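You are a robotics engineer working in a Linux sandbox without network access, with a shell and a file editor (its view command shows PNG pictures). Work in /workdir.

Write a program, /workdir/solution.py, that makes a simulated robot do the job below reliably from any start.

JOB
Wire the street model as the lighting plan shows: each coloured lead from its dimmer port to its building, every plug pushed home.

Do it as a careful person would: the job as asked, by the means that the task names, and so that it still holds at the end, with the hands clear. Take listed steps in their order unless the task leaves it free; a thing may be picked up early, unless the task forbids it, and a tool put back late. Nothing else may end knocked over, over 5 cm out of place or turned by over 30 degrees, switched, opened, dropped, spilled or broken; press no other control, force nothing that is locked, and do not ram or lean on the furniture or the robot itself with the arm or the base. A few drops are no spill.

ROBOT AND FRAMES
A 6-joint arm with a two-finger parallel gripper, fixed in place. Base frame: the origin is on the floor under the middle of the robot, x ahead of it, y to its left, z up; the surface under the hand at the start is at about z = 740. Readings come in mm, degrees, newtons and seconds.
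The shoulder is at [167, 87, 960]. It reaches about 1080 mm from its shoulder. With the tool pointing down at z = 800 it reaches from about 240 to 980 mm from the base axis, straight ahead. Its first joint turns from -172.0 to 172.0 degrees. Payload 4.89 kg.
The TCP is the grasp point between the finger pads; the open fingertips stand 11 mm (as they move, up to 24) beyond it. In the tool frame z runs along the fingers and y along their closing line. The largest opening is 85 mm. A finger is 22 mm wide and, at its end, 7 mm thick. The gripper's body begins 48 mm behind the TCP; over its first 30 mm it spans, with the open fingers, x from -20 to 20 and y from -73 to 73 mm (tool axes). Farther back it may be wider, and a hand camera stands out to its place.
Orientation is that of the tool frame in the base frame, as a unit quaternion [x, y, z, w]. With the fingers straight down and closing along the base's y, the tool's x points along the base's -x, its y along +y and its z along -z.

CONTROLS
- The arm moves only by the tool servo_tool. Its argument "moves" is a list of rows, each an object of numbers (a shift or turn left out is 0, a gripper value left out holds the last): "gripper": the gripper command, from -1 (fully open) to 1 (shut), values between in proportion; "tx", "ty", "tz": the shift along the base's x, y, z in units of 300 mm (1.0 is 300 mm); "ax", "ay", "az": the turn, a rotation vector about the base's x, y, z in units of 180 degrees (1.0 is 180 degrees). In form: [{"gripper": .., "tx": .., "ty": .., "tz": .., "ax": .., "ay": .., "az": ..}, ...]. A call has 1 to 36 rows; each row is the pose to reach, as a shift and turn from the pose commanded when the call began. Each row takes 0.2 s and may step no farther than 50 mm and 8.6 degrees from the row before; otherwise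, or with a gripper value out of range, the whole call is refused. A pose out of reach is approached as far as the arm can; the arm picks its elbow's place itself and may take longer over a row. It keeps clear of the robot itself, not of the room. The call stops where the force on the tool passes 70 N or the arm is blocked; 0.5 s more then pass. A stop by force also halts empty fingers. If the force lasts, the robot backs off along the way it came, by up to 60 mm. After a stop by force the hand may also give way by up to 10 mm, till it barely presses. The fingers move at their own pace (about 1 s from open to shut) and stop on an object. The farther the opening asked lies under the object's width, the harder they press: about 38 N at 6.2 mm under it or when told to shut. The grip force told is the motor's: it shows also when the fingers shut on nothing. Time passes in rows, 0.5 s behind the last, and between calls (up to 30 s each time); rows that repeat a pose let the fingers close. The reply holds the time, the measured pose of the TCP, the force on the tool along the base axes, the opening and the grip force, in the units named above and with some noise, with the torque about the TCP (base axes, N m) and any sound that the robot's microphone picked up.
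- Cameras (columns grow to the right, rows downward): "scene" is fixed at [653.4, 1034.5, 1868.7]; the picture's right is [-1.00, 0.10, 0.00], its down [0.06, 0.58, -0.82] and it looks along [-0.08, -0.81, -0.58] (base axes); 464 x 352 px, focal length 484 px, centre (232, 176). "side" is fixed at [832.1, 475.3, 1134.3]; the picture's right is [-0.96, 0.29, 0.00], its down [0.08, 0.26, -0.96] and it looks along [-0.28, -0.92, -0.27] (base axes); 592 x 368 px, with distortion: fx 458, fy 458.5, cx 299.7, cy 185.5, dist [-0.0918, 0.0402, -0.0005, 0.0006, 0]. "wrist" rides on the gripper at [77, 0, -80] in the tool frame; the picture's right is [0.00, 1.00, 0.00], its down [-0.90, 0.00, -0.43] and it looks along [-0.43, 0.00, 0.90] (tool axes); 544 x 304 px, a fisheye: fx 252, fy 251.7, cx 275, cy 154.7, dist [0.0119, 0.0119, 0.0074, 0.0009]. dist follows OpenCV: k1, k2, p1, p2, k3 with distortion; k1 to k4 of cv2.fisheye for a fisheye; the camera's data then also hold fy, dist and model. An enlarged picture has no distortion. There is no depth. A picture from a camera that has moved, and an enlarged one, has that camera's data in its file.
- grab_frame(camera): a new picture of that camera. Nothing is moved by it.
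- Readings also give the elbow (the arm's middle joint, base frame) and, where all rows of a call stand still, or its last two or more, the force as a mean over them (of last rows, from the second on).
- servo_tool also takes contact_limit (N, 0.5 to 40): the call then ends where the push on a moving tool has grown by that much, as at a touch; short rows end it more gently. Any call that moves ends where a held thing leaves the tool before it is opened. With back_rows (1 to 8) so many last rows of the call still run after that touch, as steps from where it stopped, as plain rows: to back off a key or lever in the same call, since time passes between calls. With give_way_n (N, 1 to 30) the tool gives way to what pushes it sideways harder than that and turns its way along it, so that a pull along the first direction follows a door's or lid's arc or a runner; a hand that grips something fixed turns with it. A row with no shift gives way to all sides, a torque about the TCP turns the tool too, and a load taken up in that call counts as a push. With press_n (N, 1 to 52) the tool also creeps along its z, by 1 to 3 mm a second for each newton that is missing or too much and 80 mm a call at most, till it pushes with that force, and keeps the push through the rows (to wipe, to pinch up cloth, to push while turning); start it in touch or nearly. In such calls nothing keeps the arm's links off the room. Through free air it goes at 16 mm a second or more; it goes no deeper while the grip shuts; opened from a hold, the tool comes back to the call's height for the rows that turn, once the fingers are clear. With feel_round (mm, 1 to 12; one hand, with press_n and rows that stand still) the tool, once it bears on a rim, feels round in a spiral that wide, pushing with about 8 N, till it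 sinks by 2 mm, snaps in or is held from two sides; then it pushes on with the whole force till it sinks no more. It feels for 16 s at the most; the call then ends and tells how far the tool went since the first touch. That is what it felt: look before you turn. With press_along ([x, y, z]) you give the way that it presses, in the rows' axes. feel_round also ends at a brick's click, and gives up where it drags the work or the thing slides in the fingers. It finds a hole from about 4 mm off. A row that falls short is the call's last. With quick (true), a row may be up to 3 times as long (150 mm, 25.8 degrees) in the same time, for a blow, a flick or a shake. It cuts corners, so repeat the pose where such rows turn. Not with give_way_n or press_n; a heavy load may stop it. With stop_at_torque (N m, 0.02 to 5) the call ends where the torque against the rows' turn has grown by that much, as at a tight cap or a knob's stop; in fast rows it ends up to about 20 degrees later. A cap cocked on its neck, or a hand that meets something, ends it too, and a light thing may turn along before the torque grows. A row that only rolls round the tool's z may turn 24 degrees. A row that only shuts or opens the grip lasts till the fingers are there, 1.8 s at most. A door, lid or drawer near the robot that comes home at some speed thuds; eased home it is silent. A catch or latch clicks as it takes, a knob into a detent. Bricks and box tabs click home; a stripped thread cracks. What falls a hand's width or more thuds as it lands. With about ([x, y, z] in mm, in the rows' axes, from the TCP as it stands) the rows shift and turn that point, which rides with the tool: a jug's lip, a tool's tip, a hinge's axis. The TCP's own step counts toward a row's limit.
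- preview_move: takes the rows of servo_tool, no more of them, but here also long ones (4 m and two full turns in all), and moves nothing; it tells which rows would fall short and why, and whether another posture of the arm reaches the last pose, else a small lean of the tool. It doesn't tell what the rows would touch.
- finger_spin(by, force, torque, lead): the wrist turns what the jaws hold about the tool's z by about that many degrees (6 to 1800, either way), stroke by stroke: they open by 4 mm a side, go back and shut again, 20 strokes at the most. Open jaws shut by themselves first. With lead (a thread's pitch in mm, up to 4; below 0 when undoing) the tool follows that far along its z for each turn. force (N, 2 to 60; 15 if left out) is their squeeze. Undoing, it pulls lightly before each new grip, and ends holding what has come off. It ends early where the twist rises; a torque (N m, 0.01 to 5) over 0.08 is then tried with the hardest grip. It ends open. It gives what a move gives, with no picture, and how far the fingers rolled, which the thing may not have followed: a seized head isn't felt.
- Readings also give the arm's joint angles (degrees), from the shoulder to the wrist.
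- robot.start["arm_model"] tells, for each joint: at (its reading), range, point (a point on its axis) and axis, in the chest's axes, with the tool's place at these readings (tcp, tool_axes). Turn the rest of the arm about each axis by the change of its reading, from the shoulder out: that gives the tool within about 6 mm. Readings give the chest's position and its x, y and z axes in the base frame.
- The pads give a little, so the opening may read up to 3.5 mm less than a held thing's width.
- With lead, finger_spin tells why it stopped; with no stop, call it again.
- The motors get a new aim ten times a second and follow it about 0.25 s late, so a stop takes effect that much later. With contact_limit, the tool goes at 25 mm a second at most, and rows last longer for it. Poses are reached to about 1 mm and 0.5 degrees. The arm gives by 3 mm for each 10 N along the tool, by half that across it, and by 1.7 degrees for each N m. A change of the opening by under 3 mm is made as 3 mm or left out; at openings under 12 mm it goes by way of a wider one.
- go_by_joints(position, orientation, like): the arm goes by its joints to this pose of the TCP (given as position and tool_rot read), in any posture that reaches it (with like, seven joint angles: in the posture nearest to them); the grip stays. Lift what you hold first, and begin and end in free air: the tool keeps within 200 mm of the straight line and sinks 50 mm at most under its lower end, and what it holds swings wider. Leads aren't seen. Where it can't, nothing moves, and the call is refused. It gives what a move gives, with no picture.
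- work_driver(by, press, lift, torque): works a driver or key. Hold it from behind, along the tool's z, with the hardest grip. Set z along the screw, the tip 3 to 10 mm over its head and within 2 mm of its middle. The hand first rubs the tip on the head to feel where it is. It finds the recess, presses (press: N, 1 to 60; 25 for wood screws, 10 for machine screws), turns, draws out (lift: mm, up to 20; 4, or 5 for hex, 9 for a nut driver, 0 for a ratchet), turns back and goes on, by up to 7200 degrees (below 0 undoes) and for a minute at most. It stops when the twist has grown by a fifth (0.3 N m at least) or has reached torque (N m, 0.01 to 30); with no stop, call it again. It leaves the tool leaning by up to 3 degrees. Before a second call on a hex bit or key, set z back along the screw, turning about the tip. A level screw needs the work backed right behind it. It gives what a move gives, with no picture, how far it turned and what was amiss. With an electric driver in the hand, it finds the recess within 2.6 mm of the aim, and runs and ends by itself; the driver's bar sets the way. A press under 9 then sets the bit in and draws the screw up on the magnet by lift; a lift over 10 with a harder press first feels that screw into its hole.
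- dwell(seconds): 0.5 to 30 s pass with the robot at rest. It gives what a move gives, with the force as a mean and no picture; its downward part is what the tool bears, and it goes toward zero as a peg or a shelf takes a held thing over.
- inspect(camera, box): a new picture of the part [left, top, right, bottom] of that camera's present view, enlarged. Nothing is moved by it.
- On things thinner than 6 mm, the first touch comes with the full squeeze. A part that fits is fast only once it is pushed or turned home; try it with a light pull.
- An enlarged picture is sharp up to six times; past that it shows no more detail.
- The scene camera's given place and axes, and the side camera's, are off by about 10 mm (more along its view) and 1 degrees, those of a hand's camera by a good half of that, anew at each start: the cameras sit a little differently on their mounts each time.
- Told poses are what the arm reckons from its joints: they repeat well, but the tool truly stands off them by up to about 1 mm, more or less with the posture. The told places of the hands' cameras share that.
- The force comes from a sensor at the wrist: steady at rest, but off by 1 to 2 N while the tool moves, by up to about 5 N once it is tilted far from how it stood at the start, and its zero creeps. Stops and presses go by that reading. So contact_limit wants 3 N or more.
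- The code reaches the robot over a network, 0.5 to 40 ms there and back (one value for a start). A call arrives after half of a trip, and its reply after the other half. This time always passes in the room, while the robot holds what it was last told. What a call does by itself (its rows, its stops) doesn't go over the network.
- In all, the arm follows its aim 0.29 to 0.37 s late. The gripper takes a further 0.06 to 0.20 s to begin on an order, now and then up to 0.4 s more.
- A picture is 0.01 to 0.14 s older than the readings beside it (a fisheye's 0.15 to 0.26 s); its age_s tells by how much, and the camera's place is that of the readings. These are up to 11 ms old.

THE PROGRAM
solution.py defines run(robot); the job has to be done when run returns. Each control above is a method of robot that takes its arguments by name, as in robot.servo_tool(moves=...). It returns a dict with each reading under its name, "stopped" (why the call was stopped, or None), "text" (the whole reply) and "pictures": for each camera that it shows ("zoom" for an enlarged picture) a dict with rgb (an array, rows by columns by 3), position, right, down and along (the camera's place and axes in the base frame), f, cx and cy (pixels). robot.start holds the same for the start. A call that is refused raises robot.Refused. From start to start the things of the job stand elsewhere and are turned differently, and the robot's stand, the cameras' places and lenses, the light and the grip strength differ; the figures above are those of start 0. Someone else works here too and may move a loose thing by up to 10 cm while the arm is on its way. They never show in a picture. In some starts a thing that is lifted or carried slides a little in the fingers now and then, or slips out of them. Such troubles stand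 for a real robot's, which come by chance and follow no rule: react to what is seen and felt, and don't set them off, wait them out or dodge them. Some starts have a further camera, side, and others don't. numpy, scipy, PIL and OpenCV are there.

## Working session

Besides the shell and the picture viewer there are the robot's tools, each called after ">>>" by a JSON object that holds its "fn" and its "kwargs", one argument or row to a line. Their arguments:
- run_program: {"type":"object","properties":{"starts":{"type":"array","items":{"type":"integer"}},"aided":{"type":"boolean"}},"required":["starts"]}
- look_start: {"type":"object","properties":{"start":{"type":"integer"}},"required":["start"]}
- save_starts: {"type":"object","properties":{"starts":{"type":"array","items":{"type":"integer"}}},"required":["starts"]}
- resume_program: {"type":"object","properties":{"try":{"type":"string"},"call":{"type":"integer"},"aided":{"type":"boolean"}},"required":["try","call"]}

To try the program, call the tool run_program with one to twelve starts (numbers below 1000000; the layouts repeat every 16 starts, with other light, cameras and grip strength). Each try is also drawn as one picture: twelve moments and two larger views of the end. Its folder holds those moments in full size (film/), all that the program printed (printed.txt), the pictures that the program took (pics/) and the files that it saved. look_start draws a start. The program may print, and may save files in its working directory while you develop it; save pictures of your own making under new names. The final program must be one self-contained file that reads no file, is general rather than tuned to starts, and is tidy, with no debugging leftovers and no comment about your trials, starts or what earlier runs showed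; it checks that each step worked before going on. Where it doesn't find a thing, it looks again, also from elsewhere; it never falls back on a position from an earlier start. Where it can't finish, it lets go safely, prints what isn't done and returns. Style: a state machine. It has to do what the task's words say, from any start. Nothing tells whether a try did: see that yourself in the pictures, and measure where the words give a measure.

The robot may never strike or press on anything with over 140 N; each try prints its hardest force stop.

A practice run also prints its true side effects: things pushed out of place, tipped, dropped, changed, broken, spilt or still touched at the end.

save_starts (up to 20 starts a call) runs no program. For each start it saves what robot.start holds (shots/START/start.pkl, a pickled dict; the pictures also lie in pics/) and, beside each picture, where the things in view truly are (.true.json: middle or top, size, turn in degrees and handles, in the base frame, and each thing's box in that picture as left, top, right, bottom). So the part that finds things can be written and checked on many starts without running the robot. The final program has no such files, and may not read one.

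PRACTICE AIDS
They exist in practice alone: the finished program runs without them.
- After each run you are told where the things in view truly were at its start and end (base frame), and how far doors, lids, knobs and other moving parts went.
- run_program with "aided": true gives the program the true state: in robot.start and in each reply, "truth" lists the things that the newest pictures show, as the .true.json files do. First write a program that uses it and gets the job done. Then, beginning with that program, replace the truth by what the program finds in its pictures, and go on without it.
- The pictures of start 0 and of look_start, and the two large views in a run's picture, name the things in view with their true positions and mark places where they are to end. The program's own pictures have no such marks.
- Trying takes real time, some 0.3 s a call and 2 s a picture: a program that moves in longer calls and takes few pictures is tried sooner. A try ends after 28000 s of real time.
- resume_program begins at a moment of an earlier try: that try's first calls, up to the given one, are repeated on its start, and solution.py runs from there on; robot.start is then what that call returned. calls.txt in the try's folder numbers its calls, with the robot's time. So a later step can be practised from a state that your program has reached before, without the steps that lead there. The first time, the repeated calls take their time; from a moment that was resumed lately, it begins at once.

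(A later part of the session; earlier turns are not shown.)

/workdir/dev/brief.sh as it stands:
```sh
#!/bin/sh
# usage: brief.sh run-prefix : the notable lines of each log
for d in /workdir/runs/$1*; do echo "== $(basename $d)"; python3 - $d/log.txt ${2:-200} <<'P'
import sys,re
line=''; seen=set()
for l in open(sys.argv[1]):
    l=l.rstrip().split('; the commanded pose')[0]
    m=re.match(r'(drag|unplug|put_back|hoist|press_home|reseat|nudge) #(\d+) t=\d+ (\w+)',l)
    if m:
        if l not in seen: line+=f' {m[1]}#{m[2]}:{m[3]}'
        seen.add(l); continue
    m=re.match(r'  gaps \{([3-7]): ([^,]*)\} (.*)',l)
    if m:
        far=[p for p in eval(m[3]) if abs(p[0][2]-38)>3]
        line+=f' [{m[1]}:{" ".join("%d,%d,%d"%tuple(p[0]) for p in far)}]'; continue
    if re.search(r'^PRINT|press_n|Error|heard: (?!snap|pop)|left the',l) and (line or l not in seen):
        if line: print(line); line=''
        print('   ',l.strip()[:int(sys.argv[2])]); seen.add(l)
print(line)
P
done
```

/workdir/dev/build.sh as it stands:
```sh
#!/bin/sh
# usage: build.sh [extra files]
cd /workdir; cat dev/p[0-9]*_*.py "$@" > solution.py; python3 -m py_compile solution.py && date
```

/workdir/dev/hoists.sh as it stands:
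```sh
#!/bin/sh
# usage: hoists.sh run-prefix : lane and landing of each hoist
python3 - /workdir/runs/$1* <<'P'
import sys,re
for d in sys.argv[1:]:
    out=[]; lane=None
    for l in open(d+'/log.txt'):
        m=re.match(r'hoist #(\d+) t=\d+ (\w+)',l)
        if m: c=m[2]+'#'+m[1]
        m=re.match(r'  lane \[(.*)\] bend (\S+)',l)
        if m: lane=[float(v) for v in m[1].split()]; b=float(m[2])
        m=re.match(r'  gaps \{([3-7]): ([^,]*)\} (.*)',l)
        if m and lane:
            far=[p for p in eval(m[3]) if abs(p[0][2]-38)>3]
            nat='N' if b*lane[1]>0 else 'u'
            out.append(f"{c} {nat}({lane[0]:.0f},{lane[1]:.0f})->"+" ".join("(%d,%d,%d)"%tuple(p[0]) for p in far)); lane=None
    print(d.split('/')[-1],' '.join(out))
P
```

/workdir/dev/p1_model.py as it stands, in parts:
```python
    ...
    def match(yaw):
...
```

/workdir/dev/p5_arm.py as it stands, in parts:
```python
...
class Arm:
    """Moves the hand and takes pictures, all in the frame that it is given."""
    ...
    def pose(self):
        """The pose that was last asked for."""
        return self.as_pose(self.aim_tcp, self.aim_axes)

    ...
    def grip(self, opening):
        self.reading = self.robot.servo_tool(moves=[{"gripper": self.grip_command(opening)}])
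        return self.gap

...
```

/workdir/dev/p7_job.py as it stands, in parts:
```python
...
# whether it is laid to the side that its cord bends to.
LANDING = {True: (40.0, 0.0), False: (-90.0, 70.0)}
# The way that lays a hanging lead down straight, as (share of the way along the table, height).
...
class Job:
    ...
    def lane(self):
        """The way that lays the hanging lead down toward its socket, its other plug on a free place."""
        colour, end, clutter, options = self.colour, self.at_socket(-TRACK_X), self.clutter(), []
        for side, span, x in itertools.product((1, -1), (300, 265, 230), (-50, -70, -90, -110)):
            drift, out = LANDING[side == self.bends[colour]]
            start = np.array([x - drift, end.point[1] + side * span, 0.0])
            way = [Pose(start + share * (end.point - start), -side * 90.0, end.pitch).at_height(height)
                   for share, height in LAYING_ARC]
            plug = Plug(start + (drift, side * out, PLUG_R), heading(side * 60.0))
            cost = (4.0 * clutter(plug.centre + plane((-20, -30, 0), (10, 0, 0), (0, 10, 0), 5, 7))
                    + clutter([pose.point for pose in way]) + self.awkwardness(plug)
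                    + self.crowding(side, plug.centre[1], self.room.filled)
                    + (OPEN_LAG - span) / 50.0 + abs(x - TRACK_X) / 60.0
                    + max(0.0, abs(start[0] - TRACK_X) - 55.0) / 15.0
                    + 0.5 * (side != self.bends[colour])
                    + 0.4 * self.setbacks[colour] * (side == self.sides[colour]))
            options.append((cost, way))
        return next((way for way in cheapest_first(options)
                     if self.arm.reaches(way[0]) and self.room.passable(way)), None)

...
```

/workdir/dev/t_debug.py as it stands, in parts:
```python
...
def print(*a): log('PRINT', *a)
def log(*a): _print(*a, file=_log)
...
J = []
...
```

>>> {"fn": "run_program", "kwargs": {
  "starts": [64,65,66,67,68,69,70,71,72,77,78,79],
  "aided": true
}}

```text
start 64: the program ran to its end; ended at 882 s after 435 calls; force stops 0; side effects: none; picture: runs/027_start64/film.png
truly, at the start (base frame, mm): red model lead middle [199.0, -564.0, 743.0]; red plug middle [282.0, -662.0, 747.0], turned -149.0 degrees; red plug middle [244.0, -685.0, 747.0], turned -149.0 degrees; blue model lead middle [748.0, -223.0, 744.0]; blue plug middle [803.0, -292.0, 747.0], turned -105.0 degrees; blue plug middle [791.0, -334.0, 747.0], turned -105.0 degrees; yellow model lead middle [328.0, -575.0, 743.0]; yellow plug middle [404.0, -681.0, 747.0], turned -158.0 degrees; yellow plug middle [363.0, -697.0, 747.0], turned -158.0 degrees; green model lead middle [804.0, -213.0, 743.0]; green plug middle [911.0, -285.0, 747.0], turned -134.0 degrees; green plug middle [881.0, -317.0, 747.0], turned -134.0 degrees; white model lead middle [64.0, -735.0, 743.0]; white plug middle [189.0, -768.0, 747.0], turned -115.0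 degrees; white plug middle [170.0, -808.0, 747.0], turned -115.0 degrees; lighting plan middle [718.0, -622.0, 872.0], turned -143.0 degrees
truly, at the end (base frame, mm): red model lead middle [485.0, -209.0, 754.0]; red plug middle [528.0, -327.0, 778.0], turned -135.0 degrees; red plug middle [608.0, -247.0, 778.0], turned -134.0 degrees; blue model lead middle [399.0, -337.0, 757.0]; blue plug middle [387.0, -468.0, 778.0], turned -136.0 degrees; blue plug middle [502.0, -353.0, 778.0], turned -134.0 degrees; yellow model lead middle [513.0, -226.0, 765.0]; yellow plug middle [649.0, -206.0, 778.0], turned -135.0 degrees; yellow plug middle [477.0, -378.0, 778.0], turned -136.0 degrees; green model lead middle [315.0, -370.0, 751.0]; green plug middle [451.0, -403.0, 777.0], turned -134.0 degrees; green plug middle [346.0, -509.0, 778.0], turned -135.0 degrees; white model lead middle [426.0, -287.0, 758.0]; white plug middle [426.0, -429.0, 778.0], turned -135.0 degrees; white plug middle [567.0, -288.0, 778.0], turned -135.0 degrees; lighting plan middle [718.0, -622.0, 872.0], turned -143.0 degrees
filled 10 {'yellow': 1} cpu 43

start 65: the program ran to its end; ended at 682 s after 392 calls; force stops 0; side effects: none; picture: runs/027_start65/film.png
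truly, at the start (base frame, mm): red model lead middle [387.0, -775.0, 746.0]; red plug middle [516.0, -775.0, 747.0], turned -104.0 degrees; red plug middle [506.0, -818.0, 747.0], turned -104.0 degrees; blue model lead middle [798.0, -137.0, 743.0]; blue plug middle [916.0, -188.0, 747.0], turned -124.0 degrees; blue plug middle [892.0, -225.0, 747.0], turned -124.0 degrees; yellow model lead middle [430.0, -451.0, 743.0]; yellow plug middle [480.0, -570.0, 747.0], turned -167.0 degrees; yellow plug middle [437.0, -580.0, 747.0], turned -167.0 degrees; green model lead middle [936.0, -76.0, 743.0]; green plug middle [1049.0, -139.0, 747.0], turned -129.0 degrees; green plug middle [1021.0, -173.0, 747.0], turned -129.0 degrees; white model lead middle [303.0, -596.0, 743.0]; white plug middle [360.0, -712.0, 747.0], turned -164.0 degrees; white plug middle [318.0, -724.0, 747.0], turned -164.0 degrees
truly, at the end (base frame, mm): red model lead middle [631.0, -210.0, 756.0]; red plug middle [669.0, -327.0, 778.0], turned -135.0 degrees; red plug middle [749.0, -247.0, 778.0], turned -135.0 degrees; blue model lead middle [510.0, -344.0, 758.0]; blue plug middle [529.0, -468.0, 778.0], turned -135.0 degrees; blue plug middle [644.0, -353.0, 778.0], turned -134.0 degrees; yellow model lead middle [641.0, -230.0, 757.0]; yellow plug middle [619.0, -378.0, 778.0], turned -136.0 degrees; yellow plug middle [790.0, -206.0, 778.0], turned -134.0 degrees; green model lead middle [474.0, -368.0, 758.0]; green plug middle [488.0, -509.0, 778.0], turned -136.0 degrees; green plug middle [593.0, -403.0, 778.0], turned -135.0 degrees; white model lead middle [567.0, -296.0, 758.0]; white plug middle [568.0, -429.0, 778.0], turned -135.0 degrees; white plug middle [708.0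, -288.0, 778.0], turned -135.0 degrees; lighting plan middle [864.0, -605.0, 872.0], turned -152.0 degrees
filled 10 {} cpu 42

start 66: the program ran to its end; ended at 657 s after 383 calls; force stops 0; side effects: none; picture: runs/027_start66/film.png
truly, at the start (base frame, mm): red model lead middle [307.0, -497.0, 743.0]; red plug middle [403.0, -584.0, 747.0], turned -142.0 degrees; red plug middle [368.0, -611.0, 747.0], turned -142.0 degrees; blue model lead middle [829.0, 4.0, 743.0]; blue plug middle [882.0, -114.0, 747.0], turned -166.0 degrees; blue plug middle [840.0, -125.0, 747.0], turned -165.0 degrees; yellow model lead middle [438.0, -508.0, 743.0]; yellow plug middle [554.0, -564.0, 747.0], turned -126.0 degrees; yellow plug middle [528.0, -600.0, 747.0], turned -126.0 degrees; green model lead middle [963.0, -61.0, 743.0]; green plug middle [1057.0, -150.0, 747.0], turned -143.0 degrees; green plug middle [1022.0, -176.0, 747.0], turned -143.0 degrees; white model lead middle [227.0, -607.0, 743.0]; white plug middle [346.0, -658.0, 747.0], turned -123.0 degrees; white plug middle [322.0, -695.0, 747.0], turned -123.0 degrees
truly, at the end (base frame, mm): red model lead middle [590.0, -104.0, 755.0]; red plug middle [634.0, -221.0, 778.0], turned -135.0 degrees; red plug middle [714.0, -141.0, 778.0], turned -135.0 degrees; blue model lead middle [471.0, -238.0, 758.0]; blue plug middle [494.0, -362.0, 778.0], turned -135.0 degrees; blue plug middle [608.0, -247.0, 778.0], turned -134.0 degrees; yellow model lead middle [603.0, -121.0, 766.0]; yellow plug middle [583.0, -272.0, 778.0], turned -135.0 degrees; yellow plug middle [755.0, -100.0, 778.0], turned -135.0 degrees; green model lead middle [439.0, -261.0, 758.0]; green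 plug middle [453.0, -403.0, 778.0], turned -136.0 degrees; green plug middle [558.0, -297.0, 778.0], turned -135.0 degrees; white model lead middle [532.0, -181.0, 760.0]; white plug middle [532.0, -323.0, 778.0], turned -135.0 degrees; white plug middle [673.0, -182.0, 778.0], turned -135.0 degrees; lighting plan middle [902.0, -460.0, 872.0], turned -119.0 degrees
filled 10 {} cpu 40

start 67: the program ran to its end; ended at 764 s after 419 calls; force stops 0; side effects: none; picture: runs/027_start67/film.png
truly, at the start (base frame, mm): red model lead middle [428.0, -800.0, 745.0]; red plug middle [553.0, -834.0, 747.0], turned -120.0 degrees; red plug middle [531.0, -872.0, 747.0], turned -120.0 degrees; blue model lead middle [831.0, -221.0, 744.0]; blue plug middle [903.0, -327.0, 747.0], turned -156.0 degrees; blue plug middle [863.0, -347.0, 747.0], turned -155.0 degrees; yellow model lead middle [378.0, -608.0, 743.0]; yellow plug middle [442.0, -721.0, 747.0], turned -164.0 degrees; yellow plug middle [400.0, -733.0, 747.0], turned -164.0 degrees; green model lead middle [789.0, -190.0, 744.0]; green plug middle [919.0, -188.0, 747.0], turned -100.0 degrees; green plug middle [910.0, -233.0, 747.0], turned -98.0 degrees; white model lead middle [308.0, -790.0, 743.0]; white plug middle [372.0, -902.0, 747.0], turned -160.0 degrees; white plug middle [330.0, -917.0, 747.0], turned -160.0 degrees
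truly, at the end (base frame, mm): red model lead middle [561.0, -279.0, 755.0]; red plug middle [599.0, -398.0, 778.0], turned -135.0 degrees; red plug middle [679.0, -318.0, 778.0], turned -135.0 degrees; blue model lead middle [442.0, -406.0, 759.0]; blue plug middle [458.0, -538.0, 778.0], turned -135.0 degrees; blue plug middle [573.0, -423.0, 778.0], turned -135.0 degrees; yellow model lead middle [550.0, -299.0, 765.0]; yellow plug middle [548.0, -449.0, 778.0], turned -135.0 degrees; yellow plug middle [720.0, -277.0, 778.0], turned -134.0 degrees; green model lead middle [385.0, -442.0, 752.0]; green plug middle [522.0, -474.0, 778.0], turned -135.0 degrees; green plug middle [417.0, -580.0, 778.0], turned -135.0 degrees; white model lead middle [501.0, -357.0, 759.0]; white plug middle [497.0, -499.0, 778.0], turned -135.0 degrees; white plug middle [638.0, -359.0, 778.0], turned -135.0 degrees; lighting plan middle [778.0, -697.0, 872.0], turned -124.0 degrees
filled 10 {} cpu 43

start 68: the program ran to its end; ended at 1031 s after 479 calls; force stops 0; side effects: none; picture: runs/027_start68/film.png
truly, at the start (base frame, mm): red model lead middle [269.0, -737.0, 744.0]; red plug middle [391.0, -775.0, 747.0], turned -121.0 degrees; red plug middle [372.0, -817.0, 747.0], turned -121.0 degrees; blue model lead middle [750.0, -72.0, 743.0]; blue plug middle [794.0, -193.0, 747.0], turned -170.0 degrees; blue plug middle [750.0, -200.0, 747.0], turned -170.0 degrees; yellow model lead middle [241.0, -515.0, 743.0]; yellow plug middle [338.0, -601.0, 747.0], turned -141.0 degrees; yellow plug middle [304.0, -628.0, 747.0], turned -141.0 degrees; green model lead middle [736.0, -199.0, 744.0]; green plug middle [848.0, -241.0, 747.0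], turned -106.0 degrees; green plug middle [836.0, -284.0, 747.0], turned -106.0 degrees; white model lead middle [282.0, -724.0, 745.0]; white plug middle [316.0, -850.0, 747.0], turned -164.0 degrees; white plug middle [259.0, -850.0, 747.0], turned 174.0 degrees
truly, at the end (base frame, mm): red model lead middle [481.0, -211.0, 758.0]; red plug middle [528.0, -327.0, 778.0], turned -135.0 degrees; red plug middle [608.0, -247.0, 778.0], turned -135.0 degrees; blue model lead middle [370.0, -338.0, 755.0]; blue plug middle [387.0, -468.0, 778.0], turned -135.0 degrees; blue plug middle [502.0, -352.0, 777.0], turned -134.0 degrees; yellow model lead middle [501.0, -229.0, 760.0]; yellow plug middle [477.0, -377.0, 778.0], turned -136.0 degrees; yellow plug middle [649.0, -206.0, 778.0], turned -134.0 degrees; green model lead middle [324.0, -384.0, 756.0]; green plug middle [346.0, -509.0, 778.0], turned -135.0 degrees; green plug middle [452.0, -404.0, 778.0], turned -135.0 degrees; white model lead middle [426.0, -288.0, 757.0]; white plug middle [426.0, -429.0, 778.0], turned -135.0 degrees; white plug middle [567.0, -288.0, 777.0], turned -134.0 degrees; lighting plan middle [729.0, -569.0, 872.0], turned -150.0 degrees
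filled 10 {'blue': 3} cpu 44

start 69: the program ran to its end; ended at 719 s after 401 calls; force stops 0; side effects: none; picture: runs/027_start69/film.png
truly, at the start (base frame, mm): red model lead middle [318.0, -732.0, 743.0]; red plug middle [426.0, -802.0, 747.0], turned -132.0 degrees; red plug middle [397.0, -834.0, 747.0], turned -132.0 degrees; blue model lead middle [691.0, -181.0, 743.0]; blue plug middle [800.0, -238.0, 747.0], turned -116.0 degrees; blue plug middle [781.0, -278.0, 747.0], turned -116.0 degrees; yellow model lead middle [326.0, -560.0, 743.0]; yellow plug middle [424.0, -647.0, 747.0], turned -148.0 degrees; yellow plug middle [387.0, -670.0, 747.0], turned -148.0 degrees; green model lead middle [812.0, -177.0, 743.0]; green plug middle [891.0, -275.0, 747.0], turned -143.0 degrees; green plug middle [856.0, -301.0, 747.0], turned -143.0 degrees; white model lead middle [158.0, -736.0, 743.0]; white plug middle [279.0, -781.0, 747.0], turned -120.0 degrees; white plug middle [257.0, -819.0, 747.0], turned -120.0 degrees
truly, at the end (base frame, mm): red model lead middle [465.0, -273.0, 771.0]; red plug middle [528.0, -327.0, 778.0], turned -135.0 degrees; red plug middle [607.0, -247.0, 777.0], turned -132.0 degrees; blue model lead middle [396.0, -330.0, 765.0]; blue plug middle [387.0, -468.0, 778.0], turned -135.0 degrees; blue plug middle [503.0, -353.0, 778.0], turned -135.0 degrees; yellow model lead middle [500.0, -228.0, 759.0]; yellow plug middle [477.0, -378.0, 777.0], turned -136.0 degrees; yellow plug middle [649.0, -206.0, 778.0], turned -135.0 degrees; green model lead middle [374.0, -359.0, 774.0]; green plug middle [347.0, -509.0, 778.0], turned -136.0 degrees; green plug middle [452.0, -403.0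, 778.0], turned -135.0 degrees; white model lead middle [418.0, -289.0, 763.0]; white plug middle [426.0, -429.0, 778.0], turned -135.0 degrees; white plug middle [567.0, -288.0, 778.0], turned -135.0 degrees; lighting plan middle [710.0, -678.0, 872.0], turned -151.0 degrees
filled 10 {} cpu 44

start 70: the program ran to its end; ended at 672 s after 378 calls; force stops 0; side effects: none; picture: runs/027_start70/film.png
truly, at the start (base frame, mm): red model lead middle [248.0, -620.0, 743.0]; red plug middle [328.0, -721.0, 747.0], turned -151.0 degrees; red plug middle [290.0, -742.0, 747.0], turned -151.0 degrees; blue model lead middle [786.0, -254.0, 743.0]; blue plug middle [903.0, -306.0, 747.0], turned -123.0 degrees; blue plug middle [879.0, -343.0, 747.0], turned -123.0 degrees; yellow model lead middle [355.0, -676.0, 743.0]; yellow plug middle [462.0, -738.0, 747.0], turned -119.0 degrees; yellow plug middle [440.0, -777.0, 747.0], turned -119.0 degrees; green model lead middle [814.0, -120.0, 743.0]; green plug middle [940.0, -148.0, 747.0], turned -112.0 degrees; green plug middle [923.0, -189.0, 747.0], turned -112.0 degrees; white model lead middle [306.0, -796.0, 743.0]; white plug middle [379.0, -902.0, 747.0], turned -155.0 degrees; white plug middle [339.0, -921.0, 747.0], turned -155.0 degrees
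truly, at the end (base frame, mm): red model lead middle [551.0, -282.0, 756.0]; red plug middle [599.0, -398.0, 778.0], turned -135.0 degrees; red plug middle [679.0, -318.0, 778.0], turned -135.0 degrees; blue model lead middle [436.0, -417.0, 759.0]; blue plug middle [458.0, -539.0, 778.0], turned -135.0 degrees; blue plug middle [573.0, -423.0, 778.0], turned -134.0 degrees; yellow model lead middle [570.0, -303.0, 762.0]; yellow plug middle [548.0, -449.0, 778.0], turned -136.0 degrees; yellow plug middle [719.0, -277.0, 779.0], turned -135.0 degrees; green model lead middle [398.0, -442.0, 758.0]; green plug middle [417.0, -579.0, 778.0], turned -136.0 degrees; green plug middle [522.0, -474.0, 778.0], turned -135.0 degrees; white model lead middle [496.0, -359.0, 760.0]; white plug middle [497.0, -500.0, 778.0], turned -135.0 degrees; white plug middle [638.0, -359.0, 778.0], turned -135.0 degrees; lighting plan middle [782.0, -639.0, 872.0], turned -129.0 degrees
filled 10 {} cpu 39

start 71: the program ran to its end; ended at 736 s after 427 calls; force stops 0; side effects: none; picture: runs/027_start71/film.png
truly, at the start (base frame, mm): red model lead middle [418.0, -719.0, 743.0]; red plug middle [531.0, -776.0, 747.0], turned -122.0 degrees; red plug middle [508.0, -813.0, 747.0], turned -122.0 degrees; blue model lead middle [954.0, -222.0, 743.0]; blue plug middle [1041.0, -321.0, 747.0], turned -160.0 degrees; blue plug middle [1000.0, -336.0, 747.0], turned -160.0 degrees; yellow model lead middle [481.0, -579.0, 743.0]; yellow plug middle [559.0, -685.0, 747.0], turned -166.0 degrees; yellow plug middle [517.0, -696.0, 747.0], turned -166.0 degrees; green model lead middle [904.0, -167.0, 744.0]; green plug middle [1021.0, -200.0, 747.0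], turned -101.0 degrees; green plug middle [1013.0, -243.0, 747.0], turned -101.0 degrees; white model lead middle [274.0, -725.0, 743.0]; white plug middle [401.0, -751.0, 747.0], turned -111.0 degrees; white plug middle [385.0, -792.0, 747.0], turned -111.0 degrees
truly, at the end (base frame, mm): red model lead middle [628.0, -208.0, 755.0]; red plug middle [669.0, -327.0, 778.0], turned -135.0 degrees; red plug middle [749.0, -247.0, 778.0], turned -135.0 degrees; blue model lead middle [514.0, -336.0, 761.0]; blue plug middle [529.0, -468.0, 778.0], turned -136.0 degrees; blue plug middle [644.0, -353.0, 778.0], turned -134.0 degrees; yellow model lead middle [635.0, -224.0, 772.0]; yellow plug middle [619.0, -378.0, 778.0], turned -135.0 degrees; yellow plug middle [790.0, -206.0, 778.0], turned -135.0 degrees; green model lead middle [486.0, -362.0, 760.0]; green plug middle [488.0, -509.0, 778.0], turned -135.0 degrees; green plug middle [593.0, -404.0, 778.0], turned -135.0 degrees; white model lead middle [544.0, -299.0, 763.0]; white plug middle [567.0, -429.0, 778.0], turned -135.0 degrees; white plug middle [708.0, -288.0, 778.0], turned -135.0 degrees; lighting plan middle [871.0, -590.0, 872.0], turned -120.0 degrees
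filled 10 {} cpu 46

start 72: the program ran to its end; ended at 853 s after 440 calls; force stops 0; side effects: none; picture: runs/027_start72/film.png
truly, at the start (base frame, mm): red model lead middle [450.0, -719.0, 743.0]; red plug middle [528.0, -822.0, 747.0], turned -152.0 degrees; red plug middle [489.0, -843.0, 747.0], turned -153.0 degrees; blue model lead middle [811.0, -161.0, 743.0]; blue plug middle [894.0, -259.0, 747.0], turned -150.0 degrees; blue plug middle [856.0, -281.0, 747.0], turned -150.0 degrees; yellow model lead middle [479.0, -669.0, 744.0]; yellow plug middle [595.0, -658.0, 747.0], turned -143.0 degrees; yellow plug middle [566.0, -697.0, 747.0], turned -147.0 degrees; green model lead middle [907.0, -233.0, 743.0]; green plug middle [969.0, -331.0, 747.0], turned -136.0 degrees; green plug middle [937.0, -361.0, 747.0], turned -136.0 degrees; white model lead middle [199.0, -659.0, 743.0]; white plug middle [295.0, -746.0, 747.0], turned -142.0 degrees; white plug middle [260.0, -773.0, 747.0], turned -142.0 degrees
truly, at the end (base frame, mm): red model lead middle [571.0, -315.0, 768.0]; red plug middle [634.0, -362.0, 778.0], turned -135.0 degrees; red plug middle [714.0, -283.0, 778.0], turned -134.0 degrees; blue model lead middle [491.0, -365.0, 763.0]; blue plug middle [494.0, -503.0, 778.0], turned -136.0 degrees; blue plug middle [609.0, -388.0, 778.0], turned -135.0 degrees; yellow model lead middle [593.0, -301.0, 759.0]; yellow plug middle [755.0, -242.0, 778.0], turned -135.0 degrees; yellow plug middle [583.0, -413.0, 778.0], turned -136.0 degrees; green model lead middle [479.0, -398.0, 769.0]; green plug middle [453.0, -544.0, 778.0], turned -136.0 degrees; green plug middle [558.0, -439.0, 778.0],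 turned -135.0 degrees; white model lead middle [521.0, -323.0, 766.0]; white plug middle [532.0, -464.0, 778.0], turned -135.0 degrees; white plug middle [673.0, -324.0, 778.0], turned -135.0 degrees; lighting plan middle [854.0, -651.0, 872.0], turned -125.0 degrees
filled 10 {'yellow': 1} cpu 45

start 77: the program ran to its end; ended at 858 s after 434 calls; force stops 0; side effects: none; picture: runs/027_start77/film.png
truly, at the start (base frame, mm): red model lead middle [368.0, -667.0, 748.0]; red plug middle [459.0, -757.0, 747.0], turned -148.0 degrees; red plug middle [421.0, -780.0, 747.0], turned -148.0 degrees; blue model lead middle [806.0, -118.0, 743.0]; blue plug middle [860.0, -235.0, 747.0], turned -165.0 degrees; blue plug middle [817.0, -247.0, 747.0], turned -165.0 degrees; yellow model lead middle [275.0, -668.0, 743.0]; yellow plug middle [404.0, -666.0, 747.0], turned -99.0 degrees; yellow plug middle [397.0, -710.0, 747.0], turned -99.0 degrees; green model lead middle [792.0, -17.0, 744.0]; green plug middle [900.0, -89.0, 747.0], turned -134.0 degrees; green plug middle [869.0, -121.0, 747.0], turned -134.0 degrees; white model lead middle [203.0, -613.0, 744.0]; white plug middle [275.0, -721.0, 747.0], turned -155.0 degrees; white plug middle [235.0, -739.0, 747.0], turned -156.0 degrees
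truly, at the end (base frame, mm): red model lead middle [516.0, -168.0, 751.0]; red plug middle [643.0, -212.0, 778.0], turned -135.0 degrees; red plug middle [563.0, -292.0, 778.0], turned -135.0 degrees; blue model lead middle [407.0, -303.0, 755.0]; blue plug middle [423.0, -432.0, 778.0], turned -135.0 degrees; blue plug middle [538.0, -317.0, 778.0], turned -135.0 degrees; yellow model lead middle [519.0, -179.0, 759.0]; yellow plug middle [684.0, -171.0, 778.0], turned -135.0 degrees; yellow plug middle [513.0, -343.0, 778.0], turned -135.0 degrees; green model lead middle [357.0, -344.0, 754.0]; green plug middle [382.0, -473.0, 777.0], turned -136.0 degrees; green plug middle [487.0, -368.0, 778.0], turned -135.0 degrees; white model lead middle [489.0, -260.0, 766.0]; white plug middle [462.0, -394.0, 778.0], turned -135.0 degrees; white plug middle [602.0, -253.0, 778.0], turned -136.0 degrees; lighting plan middle [715.0, -590.0, 872.0], turned -131.0 degrees
filled 10 {'red': 2} cpu 47

start 78: the program ran to its end; ended at 708 s after 395 calls; force stops 0; side effects: none; picture: runs/027_start78/film.png
truly, at the start (base frame, mm): red model lead middle [195.0, -606.0, 744.0]; red plug middle [306.0, -685.0, 747.0], turned -136.0 degrees; red plug middle [264.0, -708.0, 747.0], turned -130.0 degrees; blue model lead middle [670.0, -123.0, 743.0]; blue plug middle [769.0, -205.0, 747.0], turned -139.0 degrees; blue plug middle [736.0, -234.0, 747.0], turned -139.0 degrees; yellow model lead middle [251.0, -590.0, 743.0]; yellow plug middle [379.0, -605.0, 747.0], turned -109.0 degrees; yellow plug middle [367.0, -647.0, 747.0], turned -110.0 degrees; green model lead middle [827.0, -153.0, 743.0]; green plug middle [937.0, -219.0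, 747.0], turned -131.0 degrees; green plug middle [908.0, -252.0, 747.0], turned -131.0 degrees; white model lead middle [191.0, -731.0, 743.0]; white plug middle [268.0, -834.0, 747.0], turned -153.0 degrees; white plug middle [229.0, -854.0, 747.0], turned -153.0 degrees
truly, at the end (base frame, mm): red model lead middle [486.0, -207.0, 754.0]; red plug middle [528.0, -327.0, 778.0], turned -135.0 degrees; red plug middle [608.0, -247.0, 778.0], turned -135.0 degrees; blue model lead middle [366.0, -345.0, 759.0]; blue plug middle [387.0, -468.0, 778.0], turned -135.0 degrees; blue plug middle [502.0, -353.0, 778.0], turned -134.0 degrees; yellow model lead middle [493.0, -224.0, 769.0]; yellow plug middle [477.0, -378.0, 778.0], turned -135.0 degrees; yellow plug middle [649.0, -206.0, 778.0], turned -135.0 degrees; green model lead middle [329.0, -369.0, 757.0]; green plug middle [346.0, -509.0, 778.0], turned -136.0 degrees; green plug middle [452.0, -403.0, 778.0], turned -135.0 degrees; white model lead middle [426.0, -288.0, 760.0]; white plug middle [426.0, -429.0, 778.0], turned -135.0 degrees; white plug middle [567.0, -288.0, 778.0], turned -135.0 degrees; lighting plan middle [705.0, -588.0, 872.0], turned -134.0 degrees
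filled 10 {} cpu 42

start 79: the program ran to its end; ended at 823 s after 431 calls; force stops 0; side effects: none; picture: runs/027_start79/film.png
truly, at the start (base frame, mm): red model lead middle [318.0, -715.0, 744.0]; red plug middle [411.0, -804.0, 747.0], turned -138.0 degrees; red plug middle [377.0, -829.0, 747.0], turned -144.0 degrees; blue model lead middle [813.0, -193.0, 743.0]; blue plug middle [882.0, -301.0, 747.0], turned -157.0 degrees; blue plug middle [842.0, -318.0, 747.0], turned -157.0 degrees; yellow model lead middle [369.0, -692.0, 744.0]; yellow plug middle [487.0, -718.0, 747.0], turned -114.0 degrees; yellow plug middle [481.0, -770.0, 747.0], turned -121.0 degrees; green model lead middle [859.0, -68.0, 743.0]; green plug middle [936.0, -171.0, 747.0], turned -153.0 degrees; green plug middle [897.0, -191.0, 747.0], turned -153.0 degrees; white model lead middle [204.0, -784.0, 743.0]; white plug middle [322.0, -836.0, 747.0], turned -123.0 degrees; white plug middle [298.0, -872.0, 747.0], turned -123.0 degrees
truly, at the end (base frame, mm): red model lead middle [590.0, -315.0, 756.0]; red plug middle [634.0, -433.0, 778.0], turned -135.0 degrees; red plug middle [714.0, -353.0, 778.0], turned -135.0 degrees; blue model lead middle [475.0, -449.0, 757.0]; blue plug middle [494.0, -574.0, 778.0], turned -136.0 degrees; blue plug middle [608.0, -459.0, 778.0], turned -134.0 degrees; yellow model lead middle [611.0, -337.0, 757.0]; yellow plug middle [583.0, -484.0, 778.0], turned -135.0 degrees; yellow plug middle [755.0, -312.0, 778.0], turned 45.0 degrees; green model lead middle [437.0, -474.0, 757.0]; green plug middle [453.0, -615.0, 778.0], turned -136.0 degrees; green plug middle [558.0, -509.0, 778.0], turned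 -135.0 degrees; white model lead middle [532.0, -394.0, 757.0]; white plug middle [532.0, -535.0, 778.0], turned -135.0 degrees; white plug middle [673.0, -394.0, 777.0], turned -133.0 degrees; lighting plan middle [792.0, -777.0, 872.0], turned -119.0 degrees
filled 10 {'yellow': 4} cpu 44
```

```bash
cd /workdir; dev/brief.sh 027 150; dev/hoists.sh 027; python3 - <<'P'
import glob,re
for d in sorted(glob.glob('/workdir/runs/027*')):
    L=[l for l in open(d+'/log.txt') if l.startswith('  gaps')][-3:]
    g={}
    for l in L: g.update(eval(re.match(r'  gaps (\{.*?\})',l)[1]))
    print(d[-7:],list(g.values()))
P
```

```text
== 027_start64
 drag#32:blue drag#51:green [3:-107,-232,7] hoist#141:green [6:13,-295,7] [4:-40,347,7] drag#263:yellow hoist#287:yellow
    #301 {'press_n': 40.0, 'feel_round': 5.0} [-12.8   0.9  33.2] F [-2.8 -0.7  0.4] gap 13.6 ['the tool went since the first touch: [7.8, -8.1, 0.3]', 'h
 [5:-5,275,7] unplug#313:yellow hoist#319:yellow
    #333 {'press_n': 40.0, 'feel_round': 5.0} [-13.8   1.   31.1] F [-0.3  0.1 -1.3] gap 13.6 ['the tool went since the first touch: [6.4, -6.0, 0.7]', 'h
 [5:-141,-368,7] [7:-99,-372,7]
== 027_start65
 drag#32:blue [4:-69,341,8] drag#111:green [6:-127,273,8] drag#187:yellow [5:-101,-258,8] [7:-49,-281,8] drag#318:red [3:-133,-249,8]
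== 027_start66
 drag#32:blue [4:-60,340,6] drag#115:green [6:-123,271,6] drag#194:yellow [5:-45,-298,6] [3:-107,-240,6] [7:-88,-368,6]
== 027_start67
 drag#32:red [3:-58,-261,7] drag#117:white [7:-80,-378,7] drag#200:yellow [5:-70,-300,7] hoist#289:green [6:-41,-309,7] drag#345:blue [4:-78,328,7]
== 027_start68
 drag#32:green [6:-89,278,7] hoist#122:blue [4:-45,300,7] unplug#144:blue hoist#150:blue [4:-41,307,7] unplug#173:blue hoist#179:blue [4:-28,296,7] unplug#203:blue hoist#209:blue [4:-16,356,7] drag#262:yellow
    #294 {'press_n': 40.0, 'feel_round': 5.0} [-14.5   0.   34.2] F [-4.7 -1.3  0.7] gap 13.6 ['the tool went since the first touch: [6.1, -5.3, 0.9]', 'h
 [5:-36,-280,7] hoist#348:white [7:-51,-396,7] drag#404:red [3:-124,-269,7]
== 027_start69
 drag#32:blue [4:-62,341,7] drag#110:green [6:-86,290,7] drag#186:yellow [5:-23,-292,7] drag#257:red [3:-106,-260,7] drag#326:white [7:-97,-381,7]
== 027_start70
 drag#32:blue [4:-75,343,5] [6:-140,267,5] drag#172:yellow [5:-82,-280,5]
    #230 {'press_n': 40.0, 'feel_round': 5.0} [-14.8 244.   34.4] F [-1.6 -0.5  4. ] gap 13.7 ['the tool went since the first touch: [6.6, -5.6, 1.1]', 'h
 [3:11,-302,5] drag#304:white [7:-55,-353,5]
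== 027_start71
 drag#32:red [3:-126,-246,7] drag#114:green drag#133:blue
    #169 {'press_n': 40.0, 'feel_round': 5.0} [-16.3  37.6  37.1] F [-4.3  0.5  2.6] gap 13.5 ['the tool went since the first touch: [5.5, -3.6, 0.6]', 'h
 [4:-56,369,8] [6:-93,291,7] drag#276:yellow [5:-53,-296,7] drag#351:white [7:-105,-384,7]
== 027_start72
 drag#32:blue drag#51:green [4:-61,338,7] [6:-80,297,7] drag#188:yellow hoist#212:yellow [5:-160,-118,-235] unplug#248:yellow hoist#254:yellow [5:-48,205,7] drag#309:red [3:-88,-261,7] [7:-99,-369,7]
== 027_start77
 drag#32:red
    PRINT pick: the fingers met something over the red plug
 hoist#101:red [3:-126,376,6] [6:-125,275,6] drag#223:blue [4:-80,346,6] hoist#308:white [7:-133,305,6] hoist#376:yellow [5:-83,269,7]
== 027_start78
 drag#32:blue [4:-70,337,7] drag#114:green [6:-122,266,7] [3:-64,-290,7] drag#249:yellow [5:-25,-280,7] drag#322:white [7:-88,-384,7]
== 027_start79
 drag#32:blue [4:-72,339,7] [6:-131,275,7] [7:-84,-383,7] drag#229:yellow
    PRINT drag: the yellow cord can't be pinched where it was seen
 drag#238:yellow hoist#262:yellow [5:-75,-393,14]
    PRINT pick: the yellow plug can't be taken where it was seen
 unplug#303:yellow hoist#309:yellow [5:-123,-307,7] [3:-118,-250,7]
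027_start64 green#141 N(-110,-336)->(13,-295,7) yellow#287 N(-130,300)->(-5,275,7) yellow#319 u(-20,-300)->(-141,-368,7)
027_start65 
027_start66 
027_start67 green#289 N(-110,-336)->(-41,-309,7)
027_start68 blue#122 N(-110,336)->(-45,300,7) blue#150 N(-110,336)->(-41,307,7) blue#179 N(-110,336)->(-28,296,7) blue#209 N(-110,336)->(-16,356,7) white#348 N(-110,-372)->(-51,-396,7)
027_start69 
027_start70 
027_start71 
027_start72 yellow#212 N(-110,-300)->(-160,-118,-235) yellow#254 N(-130,300)->(-48,205,7)
027_start77 red#101 N(-130,337)->(-126,376,6) white#308 u(-20,228)->(-133,305,6) yellow#376 N(-130,300)->(-83,269,7)
027_start78 
027_start79 yellow#262 N(-110,-265)->(-75,-393,14) yellow#309 N(-110,-265)->(-123,-307,7)
start64 [0.25, 0.25, 0.25, 0.0, 0.25, 0.25, 0.5, 0.25, 0.0, 0.0]
start65 [0.75, 0.5, 0.5, 0.25, 0.25, 0.5, 0.25, 0.0, 0.25, 0.25]
start66 [-0.25, -0.25, -0.5, -0.25, 0.0, 0.0, -0.25, 0.0, -0.5, -0.5]
start67 [0.0, -0.25, -0.25, 0.0, 0.0, 0.25, 0.0, 0.0, 0.0, -0.25]
start68 [-0.5, -0.5, -0.25, 0.0, 0.25, 0.25, -0.25, -0.25, -0.25, -0.5]
start69 [0.0, 0.25, -0.25, 0.25, 0.25, 0.5, 0.0, 0.0, -0.25, -0.25]
start70 [0.0, -0.5, -0.5, -0.5, -0.5, -0.5, -0.5, -0.25, -0.5, -0.5]
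start71 [0.25, 0.25, 0.25, 0.5, 1.0, 0.5, 0.5, 0.5, 0.75, 0.75]
start72 [0.0, 0.0, -0.25, 0.0, 0.0, 0.25, 0.0, 0.0, 0.25, 0.0]
start77 [-0.25, -0.5, -0.5, -0.25, -0.25, -0.25, -0.25, -0.25, -0.25, 0.0]
start78 [-0.25, 0.0, -0.25, 0.0, 0.25, 0.25, 0.0, 0.25, -0.25, -0.25]
start79 [0.0, 0.0, 0.0, 0.0, 0.25, 0.25, 0.25, 0.25, 0.0, 0.0]
```

```bash
cd /workdir && grep -n -B1 -A7 "^find_other_end.*blue" runs/027_start68/log.txt | cut -c1-170 | head -40; grep -A4 "^find_other_end.*yellow" runs/027_start64/log.txt | cut -c1-170 | head -8; cat dev/x_take.py
```

```text
79-choose #142 t=279 blue 4 at [  1.  36. 210.  -0. -11.] gap 25.6
80:find_other_end #142 t=279 blue 4 at [  1.  36. 210.  -0. -11.] gap 25.6
81-  survey d18 1 {'blue': [([-42.0, 300.0], 48)]}
82-unplug #144 t=283 blue 8 at [-74. 336. 301.   0.  -1.] gap 25.6
83-    #148 {'contact_limit': 6.0} [-18.   36.6  30.5] F [-0.3 -0.4  0.3] gap 25.6 []
84-    #150 {} [-52.8  36.5  30.1] F [-0.3 -0.3  0. ] gap 13.6 ['heard: pop']
85-hoist #150 t=298 blue 4 at [-53.  36.  31.  -0.   5.] gap 13.6
86-  lane [-110.  336.  470.] bend 1
87-    #152 {'contact_limit': 5.0} [-70.1 245.  469.5] F [-0.1 -0.4 -0.3] gap 13.6 []
--
96-choose #171 t=367 blue 4 at [  1.  36. 210.  -0. -11.] gap 25.2
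97:find_other_end #171 t=367 blue 4 at [  1.  36. 210.  -0. -11.] gap 25.2
98-  survey d20 1 {'blue': [([-39.0, 308.0], 48)]}
99-unplug #173 t=371 blue 8 at [-74. 336. 301.   0.  -1.] gap 25.2
100-    #177 {'contact_limit': 6.0} [-17.7  36.3  30.8] F [0.1 0.1 0.1] gap 25.2 []
101-    #179 {} [-52.5  35.9  30.1] F [ 0.3 -0.4 -0.2] gap 13.6 ['heard: pop']
102-hoist #179 t=386 blue 4 at [-52.  36.  30.  -0.   5.] gap 13.6
103-  lane [-110.  336.  470.] bend 1
104-    #181 {'contact_limit': 5.0} [-69.6 250.9 469.7] F [ 0.2  0.1 -0.8] gap 13.6 []
--
113-choose #201 t=456 blue 4 at [  1.  36. 210.  -0. -11.] gap 25.2
114:find_other_end #201 t=456 blue 4 at [  1.  36. 210.  -0. -11.] gap 25.2
115-  survey d22 1 {'blue': [([-26.0, 296.0], 44)]}
116-unplug #203 t=460 blue 8 at [-74. 336. 301.   0.  -1.] gap 25.2
117-    #207 {'contact_limit': 6.0} [-17.1  36.1  30.9] F [ 0.1 -0.8  0.2] gap 25.2 []
118-    #209 {} [-52.2  36.1  30.6] F [ 0.4 -0.2 -0.2] gap 13.6 ['heard: pop']
119-hoist #209 t=474 blue 4 at [-53.  36.  31.  -0.   5.] gap 13.6
120-  lane [-110.  336.  470.] bend 1
121-    #211 {'contact_limit': 5.0} [-70.2 243.6 470. ] F [ 0.1 -0.3 -0.5] gap 13.6 []
--
130-choose #230 t=544 blue 4 at [  1.  36. 210.  -0. -11.] gap 25.6
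131:find_other_end #230 t=544 blue 4 at [  1.  36. 210.  -0. -11.] gap 25.6
132-  survey d24 1 {'blue': [([-14.0, 359.0], 60)]}
133-pick #232 t=548 blue 8 at [-74. 336. 301.   0.  -1.] gap 25.2
134-  survey d25 1 {'blue': [([-14.0, 359.0], 60)]}
135-  survey d26 1 {'blue': [([-14.0, 360.0], 60)]}
136-  fit (array([-14.6, 356.9,   7. ]), 58.6, 0.0) truth [([-16.0, 356.0, 7.0], 58, 90), ([-17.0, 36.0, 37.0], 0, 94)]
137-    #240 {'contact_limit': 6.0} [-16.4 354.5   2.3] F [ 0.6 -0.6  0. ] gap 25.2 []
138-carry #242 t=568 blue 8 at [-16. 355.  95.  59.   5.] gap 14.0
find_other_end #311 t=619 yellow 5 at [  1.  -0. 210.   0. -11.] gap 25.6
  survey d40 1 {'yellow': [([-7.0, 275.0], 48)]}
unplug #313 t=622 yellow 0 at [-74. 300. 301.  -0.  -1.] gap 25.6
    #317 {'contact_limit': 6.0} [-17.2   0.6  30.6] F [-0.6  1.  -0.2] gap 25.6 []
    #319 {} [-51.8   0.8  30.7] F [0.6 1.3 0.2] gap 13.6 ['heard: pop']
--
find_other_end #342 t=715 yellow 5 at [  1.  -0. 210.   0. -11.] gap 25.2
  survey d42 1 {'yellow': [([-143.0, -370.0], -96)]}
import sys; sys.path.insert(0,'dev'); from lib import *
run,n=sys.argv[1].split(':'); d=dump(run,int(n)); job=d['job']; S=Survey(d['views'],d['screens']); job.survey=S; room=job.room
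for colour in sys.argv[2:]:
  for plug in S.plugs(colour):
    place = S.at_height(plug.centre - GRIP_BEHIND * plug.axis, MAP[0, 0, 2]); yaw=yaw_of(plug.axis)
    beside = (PLUG_R + 5, OPENING / 2 + FINGER_THICKNESS + 1)
    print(colour,plug.centre,yaw,'covered',patch(S.leads(but=colour), place, yaw, BODY - 2, (0, 4)).sum(),'bodies',patch(S.bodies, place, yaw, FINGER_HALF_WIDTH, beside).sum(),'others',patch(S.leads(but=colour), place, yaw, FINGER_HALF_WIDTH + 1, (0, beside[1])).sum())
    for pitch in (0,5,14):
        p=plug_pose(plug,pitch); print(pitch,job.arm.reaches(p,16),job.arm.reaches(p.at_height(35)),round(room.clearance(p),1),room.passable([p,room.over(p,190)]))
    print('grasp',room.plug_grasp(S,colour,plug,8.0),'sights',len(room.close_sights(plug.centre,yaw)),room.sight_pair(plug.centre,yaw) is not None)
```

```bash
cd /workdir && (dev/hoists.sh 024; dev/hoists.sh 025; dev/hoists.sh 027) | python3 -c "
import sys,re
import numpy as np
R={'N':[],'u':[]}
for l in sys.stdin:
    for m in re.finditer(r'(\w+)#\d+ ([Nu])\((-?\d+),(-?\d+)\)->\((-?\d+),(-?\d+),(-?\d+)\)',l):
        x,y,X,Y,Z=map(int,m.groups()[2:]); s=np.sign(y)
        R[m[2]].append((x,X-x,s*(Y-y),Z))
for k,v in R.items():
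    print(k,' '.join(f'{a}:{b},{c}'+('!' if z<0 else '') for a,b,c,z in sorted(v)))
"; grep -n -A12 "^pick.*red" runs/027_start77/log.txt | cut -c1-200 | head -40
```

```text
N -145:-40,-257! -145:0,27 -145:19,42 -145:25,24 -145:31,37 -145:40,53 -145:43,9 -145:55,-22 -145:65,-27 -145:73,-14 -130:4,39 -130:47,-31 -130:65,-16 -130:82,-95 -130:125,-25 -125:1,69 -125:2,11 -125:5,101 -125:7,19 -125:9,98 -125:33,78 -125:50,53 -125:52,-8 -125:59,-21 -125:61,-17 -125:62,-8 -125:63,-16 -125:65,-29 -125:73,-27 -110:-50,-182! -110:-13,42 -110:33,7 -110:35,128 -110:59,24 -110:61,-20 -110:65,-36 -110:65,-25 -110:66,-27 -110:69,-29 -110:69,-27 -110:82,-40 -110:94,20 -110:123,-41
u -30:-167,-329! -30:-161,-302! -30:-159,-302! -30:-114,71 -30:-26,55 -30:26,52 -20:-121,68 -20:-113,77 -20:-94,69 -20:-34,68
26:pick #51 t=93 red 3 at [-15. 430. 417.   0.  -1.] gap 25.1
27-  survey d6 1 {'red': [([-40.0, -293.0], 8), ([-29.0, -356.0], -4)], 'yellow': [([-8.0, -287.0], 52), ([-61.0, -260.0], 88)]}
28-  survey d7 1 {'red': [([-28.0, -358.0], -8), ([-39.0, -294.0], 12)], 'yellow': [([-8.0, -288.0], 52), ([-61.0, -262.0], 88)]}
29-  fit (array([ -43.1, -293.7,    9.1]), 8.7, -7.2) truth [([-43.0, -294.0, 8.0], 9, 83), ([-31.0, -357.0, 6.0], -7, 90)]
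30-    #59 {'contact_limit': 6.0} [ -45.6 -294.1    9.6] F [-0.9 -0.2  1.1] gap 25.1 ["stopped in row 7: the force on the tool changed by as much as was asked; the commanded pose now lies on the row's
31-PRINT pick: the fingers met something over the red plug
32-withdraw #59 t=112 red 3 at [ -46. -294.   10.    9.   -0.] gap 25.1
33-choose #61 t=115 red 3 at [ -46. -294.  110.    9.   -0.] gap 25.1
34-  survey d8 4 {'red': [([-42.0, -293.0], 8), ([-29.0, -357.0], -4)], 'yellow': [([-7.0, -287.0], 52), ([-62.0, -260.0], 92)], 'white': [([83.0, -437.0], -16), ([67.0, -476.0], -20)]}
35-  survey d9 4 {'blue': [([157.0, 321.0], -32), ([135.0, 283.0], -32)], 'green': [([82.0, 409.0], 0), ([82.0, 454.0], 0)]}
36-  hindrance red 0.0
37-  hindrance blue 16.0
38-  hindrance yellow 52.9
--
41:pick #71 t=126 red 3 at [-15. 430. 417.   0.  -1.] gap 25.1
42-  survey d10 1 {'red': [([-40.0, -293.0], 8), ([-27.0, -356.0], -4)], 'yellow': [([-63.0, -260.0], 92), ([-7.0, -286.0], 52)]}
43-  survey d11 1 {'red': [([-26.0, -359.0], -8), ([-40.0, -293.0], 12)], 'yellow': [([-8.0, -287.0], 52), ([-63.0, -261.0], 92)]}
44-  fit (array([ -43.2, -293.6,    8.7]), 8.5, -6.3) truth [([-43.0, -294.0, 8.0], 11, 84), ([-30.0, -358.0, 6.0], -6, 89)]
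45-    #79 {'contact_limit': 6.0} [ -45.9 -294.5    9.2] F [-0.1 -0.2  0.7] gap 25.1 ["stopped in row 7: the force on the tool changed by as much as was asked; the commanded pose now lies on the row's
46-PRINT pick: the fingers met something over the red plug
47-withdraw #79 t=145 red 3 at [ -46. -294.    9.    8.   -0.] gap 25.1
48-choose #81 t=148 red 3 at [ -46. -294.  110.    8.   -0.] gap 25.1
49-  survey d12 4 {'red': [([-41.0, -290.0], 4), ([-28.0, -357.0], -4)], 'yellow': [([-7.0, -287.0], 52), ([-63.0, -259.0], 92)], 'white': [([83.0, -437.0], -16), ([67.0, -476.0], -20)]}
50-  survey d13 4 {'blue': [([157.0, 321.0], -32), ([135.0, 283.0], -32)], 'green': [([82.0, 409.0], 0), ([82.0, 454.0], 0)]}
51-  hindrance red 0.0
52-  hindrance blue 16.0
53-  hindrance yellow 52.9
--
56:pick #91 t=159 red 3 at [-15. 430. 417.   0.  -1.] gap 25.1
57-  survey d14 1 {'red': [([-27.0, -358.0], -8)], 'yellow': [([-14.0, -296.0], 52)], 'white': []}
58-  survey d15 1 {'red': [([-33.0, -287.0], 16), ([-26.0, -357.0], -4)], 'yellow': [([-6.0, -283.0], 52)], 'white': []}
59-  fit (array([ -29.2, -357.7,    7. ]), -5.9, 0.0) truth [([-43.0, -290.0, 8.0], 8, 83), ([-29.0, -357.0, 6.0], -6, 89)]
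60-    #99 {'contact_limit': 6.0} [ -31.6 -357.4    3.3] F [ 0.6 -0.8  1.9] gap 25.1 []
61-hoist #101 t=182 red 3 at [ -31. -358.   95.   -6.    5.] gap 14.1
62-  lane [-130.  337.  470.] bend 1.0
63-    #103 {'contact_limit': 5.0} [ -70.8 -327.2  470.1] F [-0.1 -0.6 -0.1] gap 14.1 []
64-carry #109 t=227 red 3 at [-73.  72.  95. -90.   5.] gap 14.1
65-  inhand d16 [-3.  -0.  -4.4] 5.2 centre [-39.2  71.7  38. ] truth [([-126.0, 376.0, 6.0], 68, 90), ([-40.0, 72.0, 37.0], 0, 90)]
66-plug_in #112 t=237 red 3 at [-41.  72.  33.  -0.   5.] gap 14.1
67-    #115 {'contact_limit': 24.0} [-17.3  71.8  33.3] F [-22.3  -1.4   4.7] gap 14.1 ['heard: snap']
```

```bash
cd /workdir && python3 - <<'P'
def sub(f, a, b):
    s = open(f).read()
    assert s.count(a) == 1, (f, a, s.count(a))
    open(f, 'w').write(s.replace(a, b))
sub('dev/p7_job.py', "LANDING = {True: (40.0, 0.0)", "LANDING = {True: (55.0, -15.0)")
sub('dev/p7_job.py', "+ 0.4 * self.setbacks[colour]", "+ 0.7 * self.setbacks[colour]")
P
grep -l "left the\|leaves\|slip\|slid" runs/*/log.txt runs/*/calls.txt 2>/dev/null | head; grep -h "left the\|slip\|slid" runs/0[12]*/log.txt | cut -c1-260 | head; ls runs | wc -l; python3 - <<'P'
import glob,re
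import numpy as np
# how far the held plug truly was from where the program thought, in front of the socket
for d in sorted(glob.glob('/workdir/runs/02[57]*')):
    out=[]
    for l in open(d+'/log.txt'):
        m=re.match(r'  inhand d\d+ .* centre \[(.*?)\] truth (.*)',l)
        if m:
            c=np.array(m[1].split(),float); T=eval(m[2])
            if not T: continue
            t=min(T,key=lambda p:np.linalg.norm(p[0]-c)); e=t[0]-c
            out.append((*e,t[2]-90))
    o=np.array(out); o[:,:3]-=np.median(o[:,:3],0)
    print(d[-7:],' '.join(f'({a:.0f},{b:.0f},{c:.0f};{t:.0f})' for a,b,c,t in o if max(abs(a),abs(b),abs(c))>1.6 or abs(t)>3))
P
```

```text
runs/019_start1/log.txt
runs/022_start4/log.txt
    #382 {'contact_limit': 24.0} [ -9.8 243.1  31.7] F [-2.2 -0.1 -0.6] gap 0.0 ['stopped in row 15: the held thing left the tool; the commanded pose is now the measured one']
    #295 {} [   1.3 -282.8   15.1] F [ 0.1 -0.5 -0.5] gap 13.6 ['stopped in row 3: the held thing left the tool; the commanded pose is now the measured one']
PRINT pick: the arm was stopped: stopped in row 3: the held thing left the tool; the commanded pose is now the measured one
113
start35 
start36 (0,0,-0;4)
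start41 
start42 
start43 
start44 
start45 (-2,-0,0;3)
start47 
start64 (0,-0,-1;4) (3,-0,0;4)
start65 
start66 
start67 
start68 (0,-0,-1;5) (0,-0,-1;5)
start69 (1,0,2;5) (-1,-0,-0;4)
start70 
start71 
start72 
start77 
start78 
start79 
```

```bash
cd /workdir && cat > dev/t_drop.py <<'P'
# ---- stress test: lets a held plug fall now and then
import random, zlib
_rng = random.Random(); _drops = []
_follow = Arm.follow
def follow(self, path, opening=None, **options):
    job = J[0]
    if not _drops: _rng.seed(zlib.crc32(job.arm.robot.start['pictures']['wrist']['rgb'].tobytes())); _drops.append(0)
    far = np.linalg.norm(path[-1].point - self.pose.point) > 30
    if job.hold and self.gap > 10 and far and len(_drops) < 4 and _rng.random() < 0.11:
        _drops.append(1)
        _follow(self, path[:_rng.randint(1, len(path))], opening, **options)
        log('PRINT DROP', job.colour, job.socket, self.pose.point.round(), f'#{self.robot.calls}')
        self.grip(25.0); self.robot.dwell(seconds=0.5); self.grip(0.0)
        return 'the held thing left the tool'
    return _follow(self, path, opening, **options)
Arm.follow = follow
P
dev/build.sh dev/t_debug.py dev/t_drop.py
```

```text
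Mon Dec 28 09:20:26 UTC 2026
```

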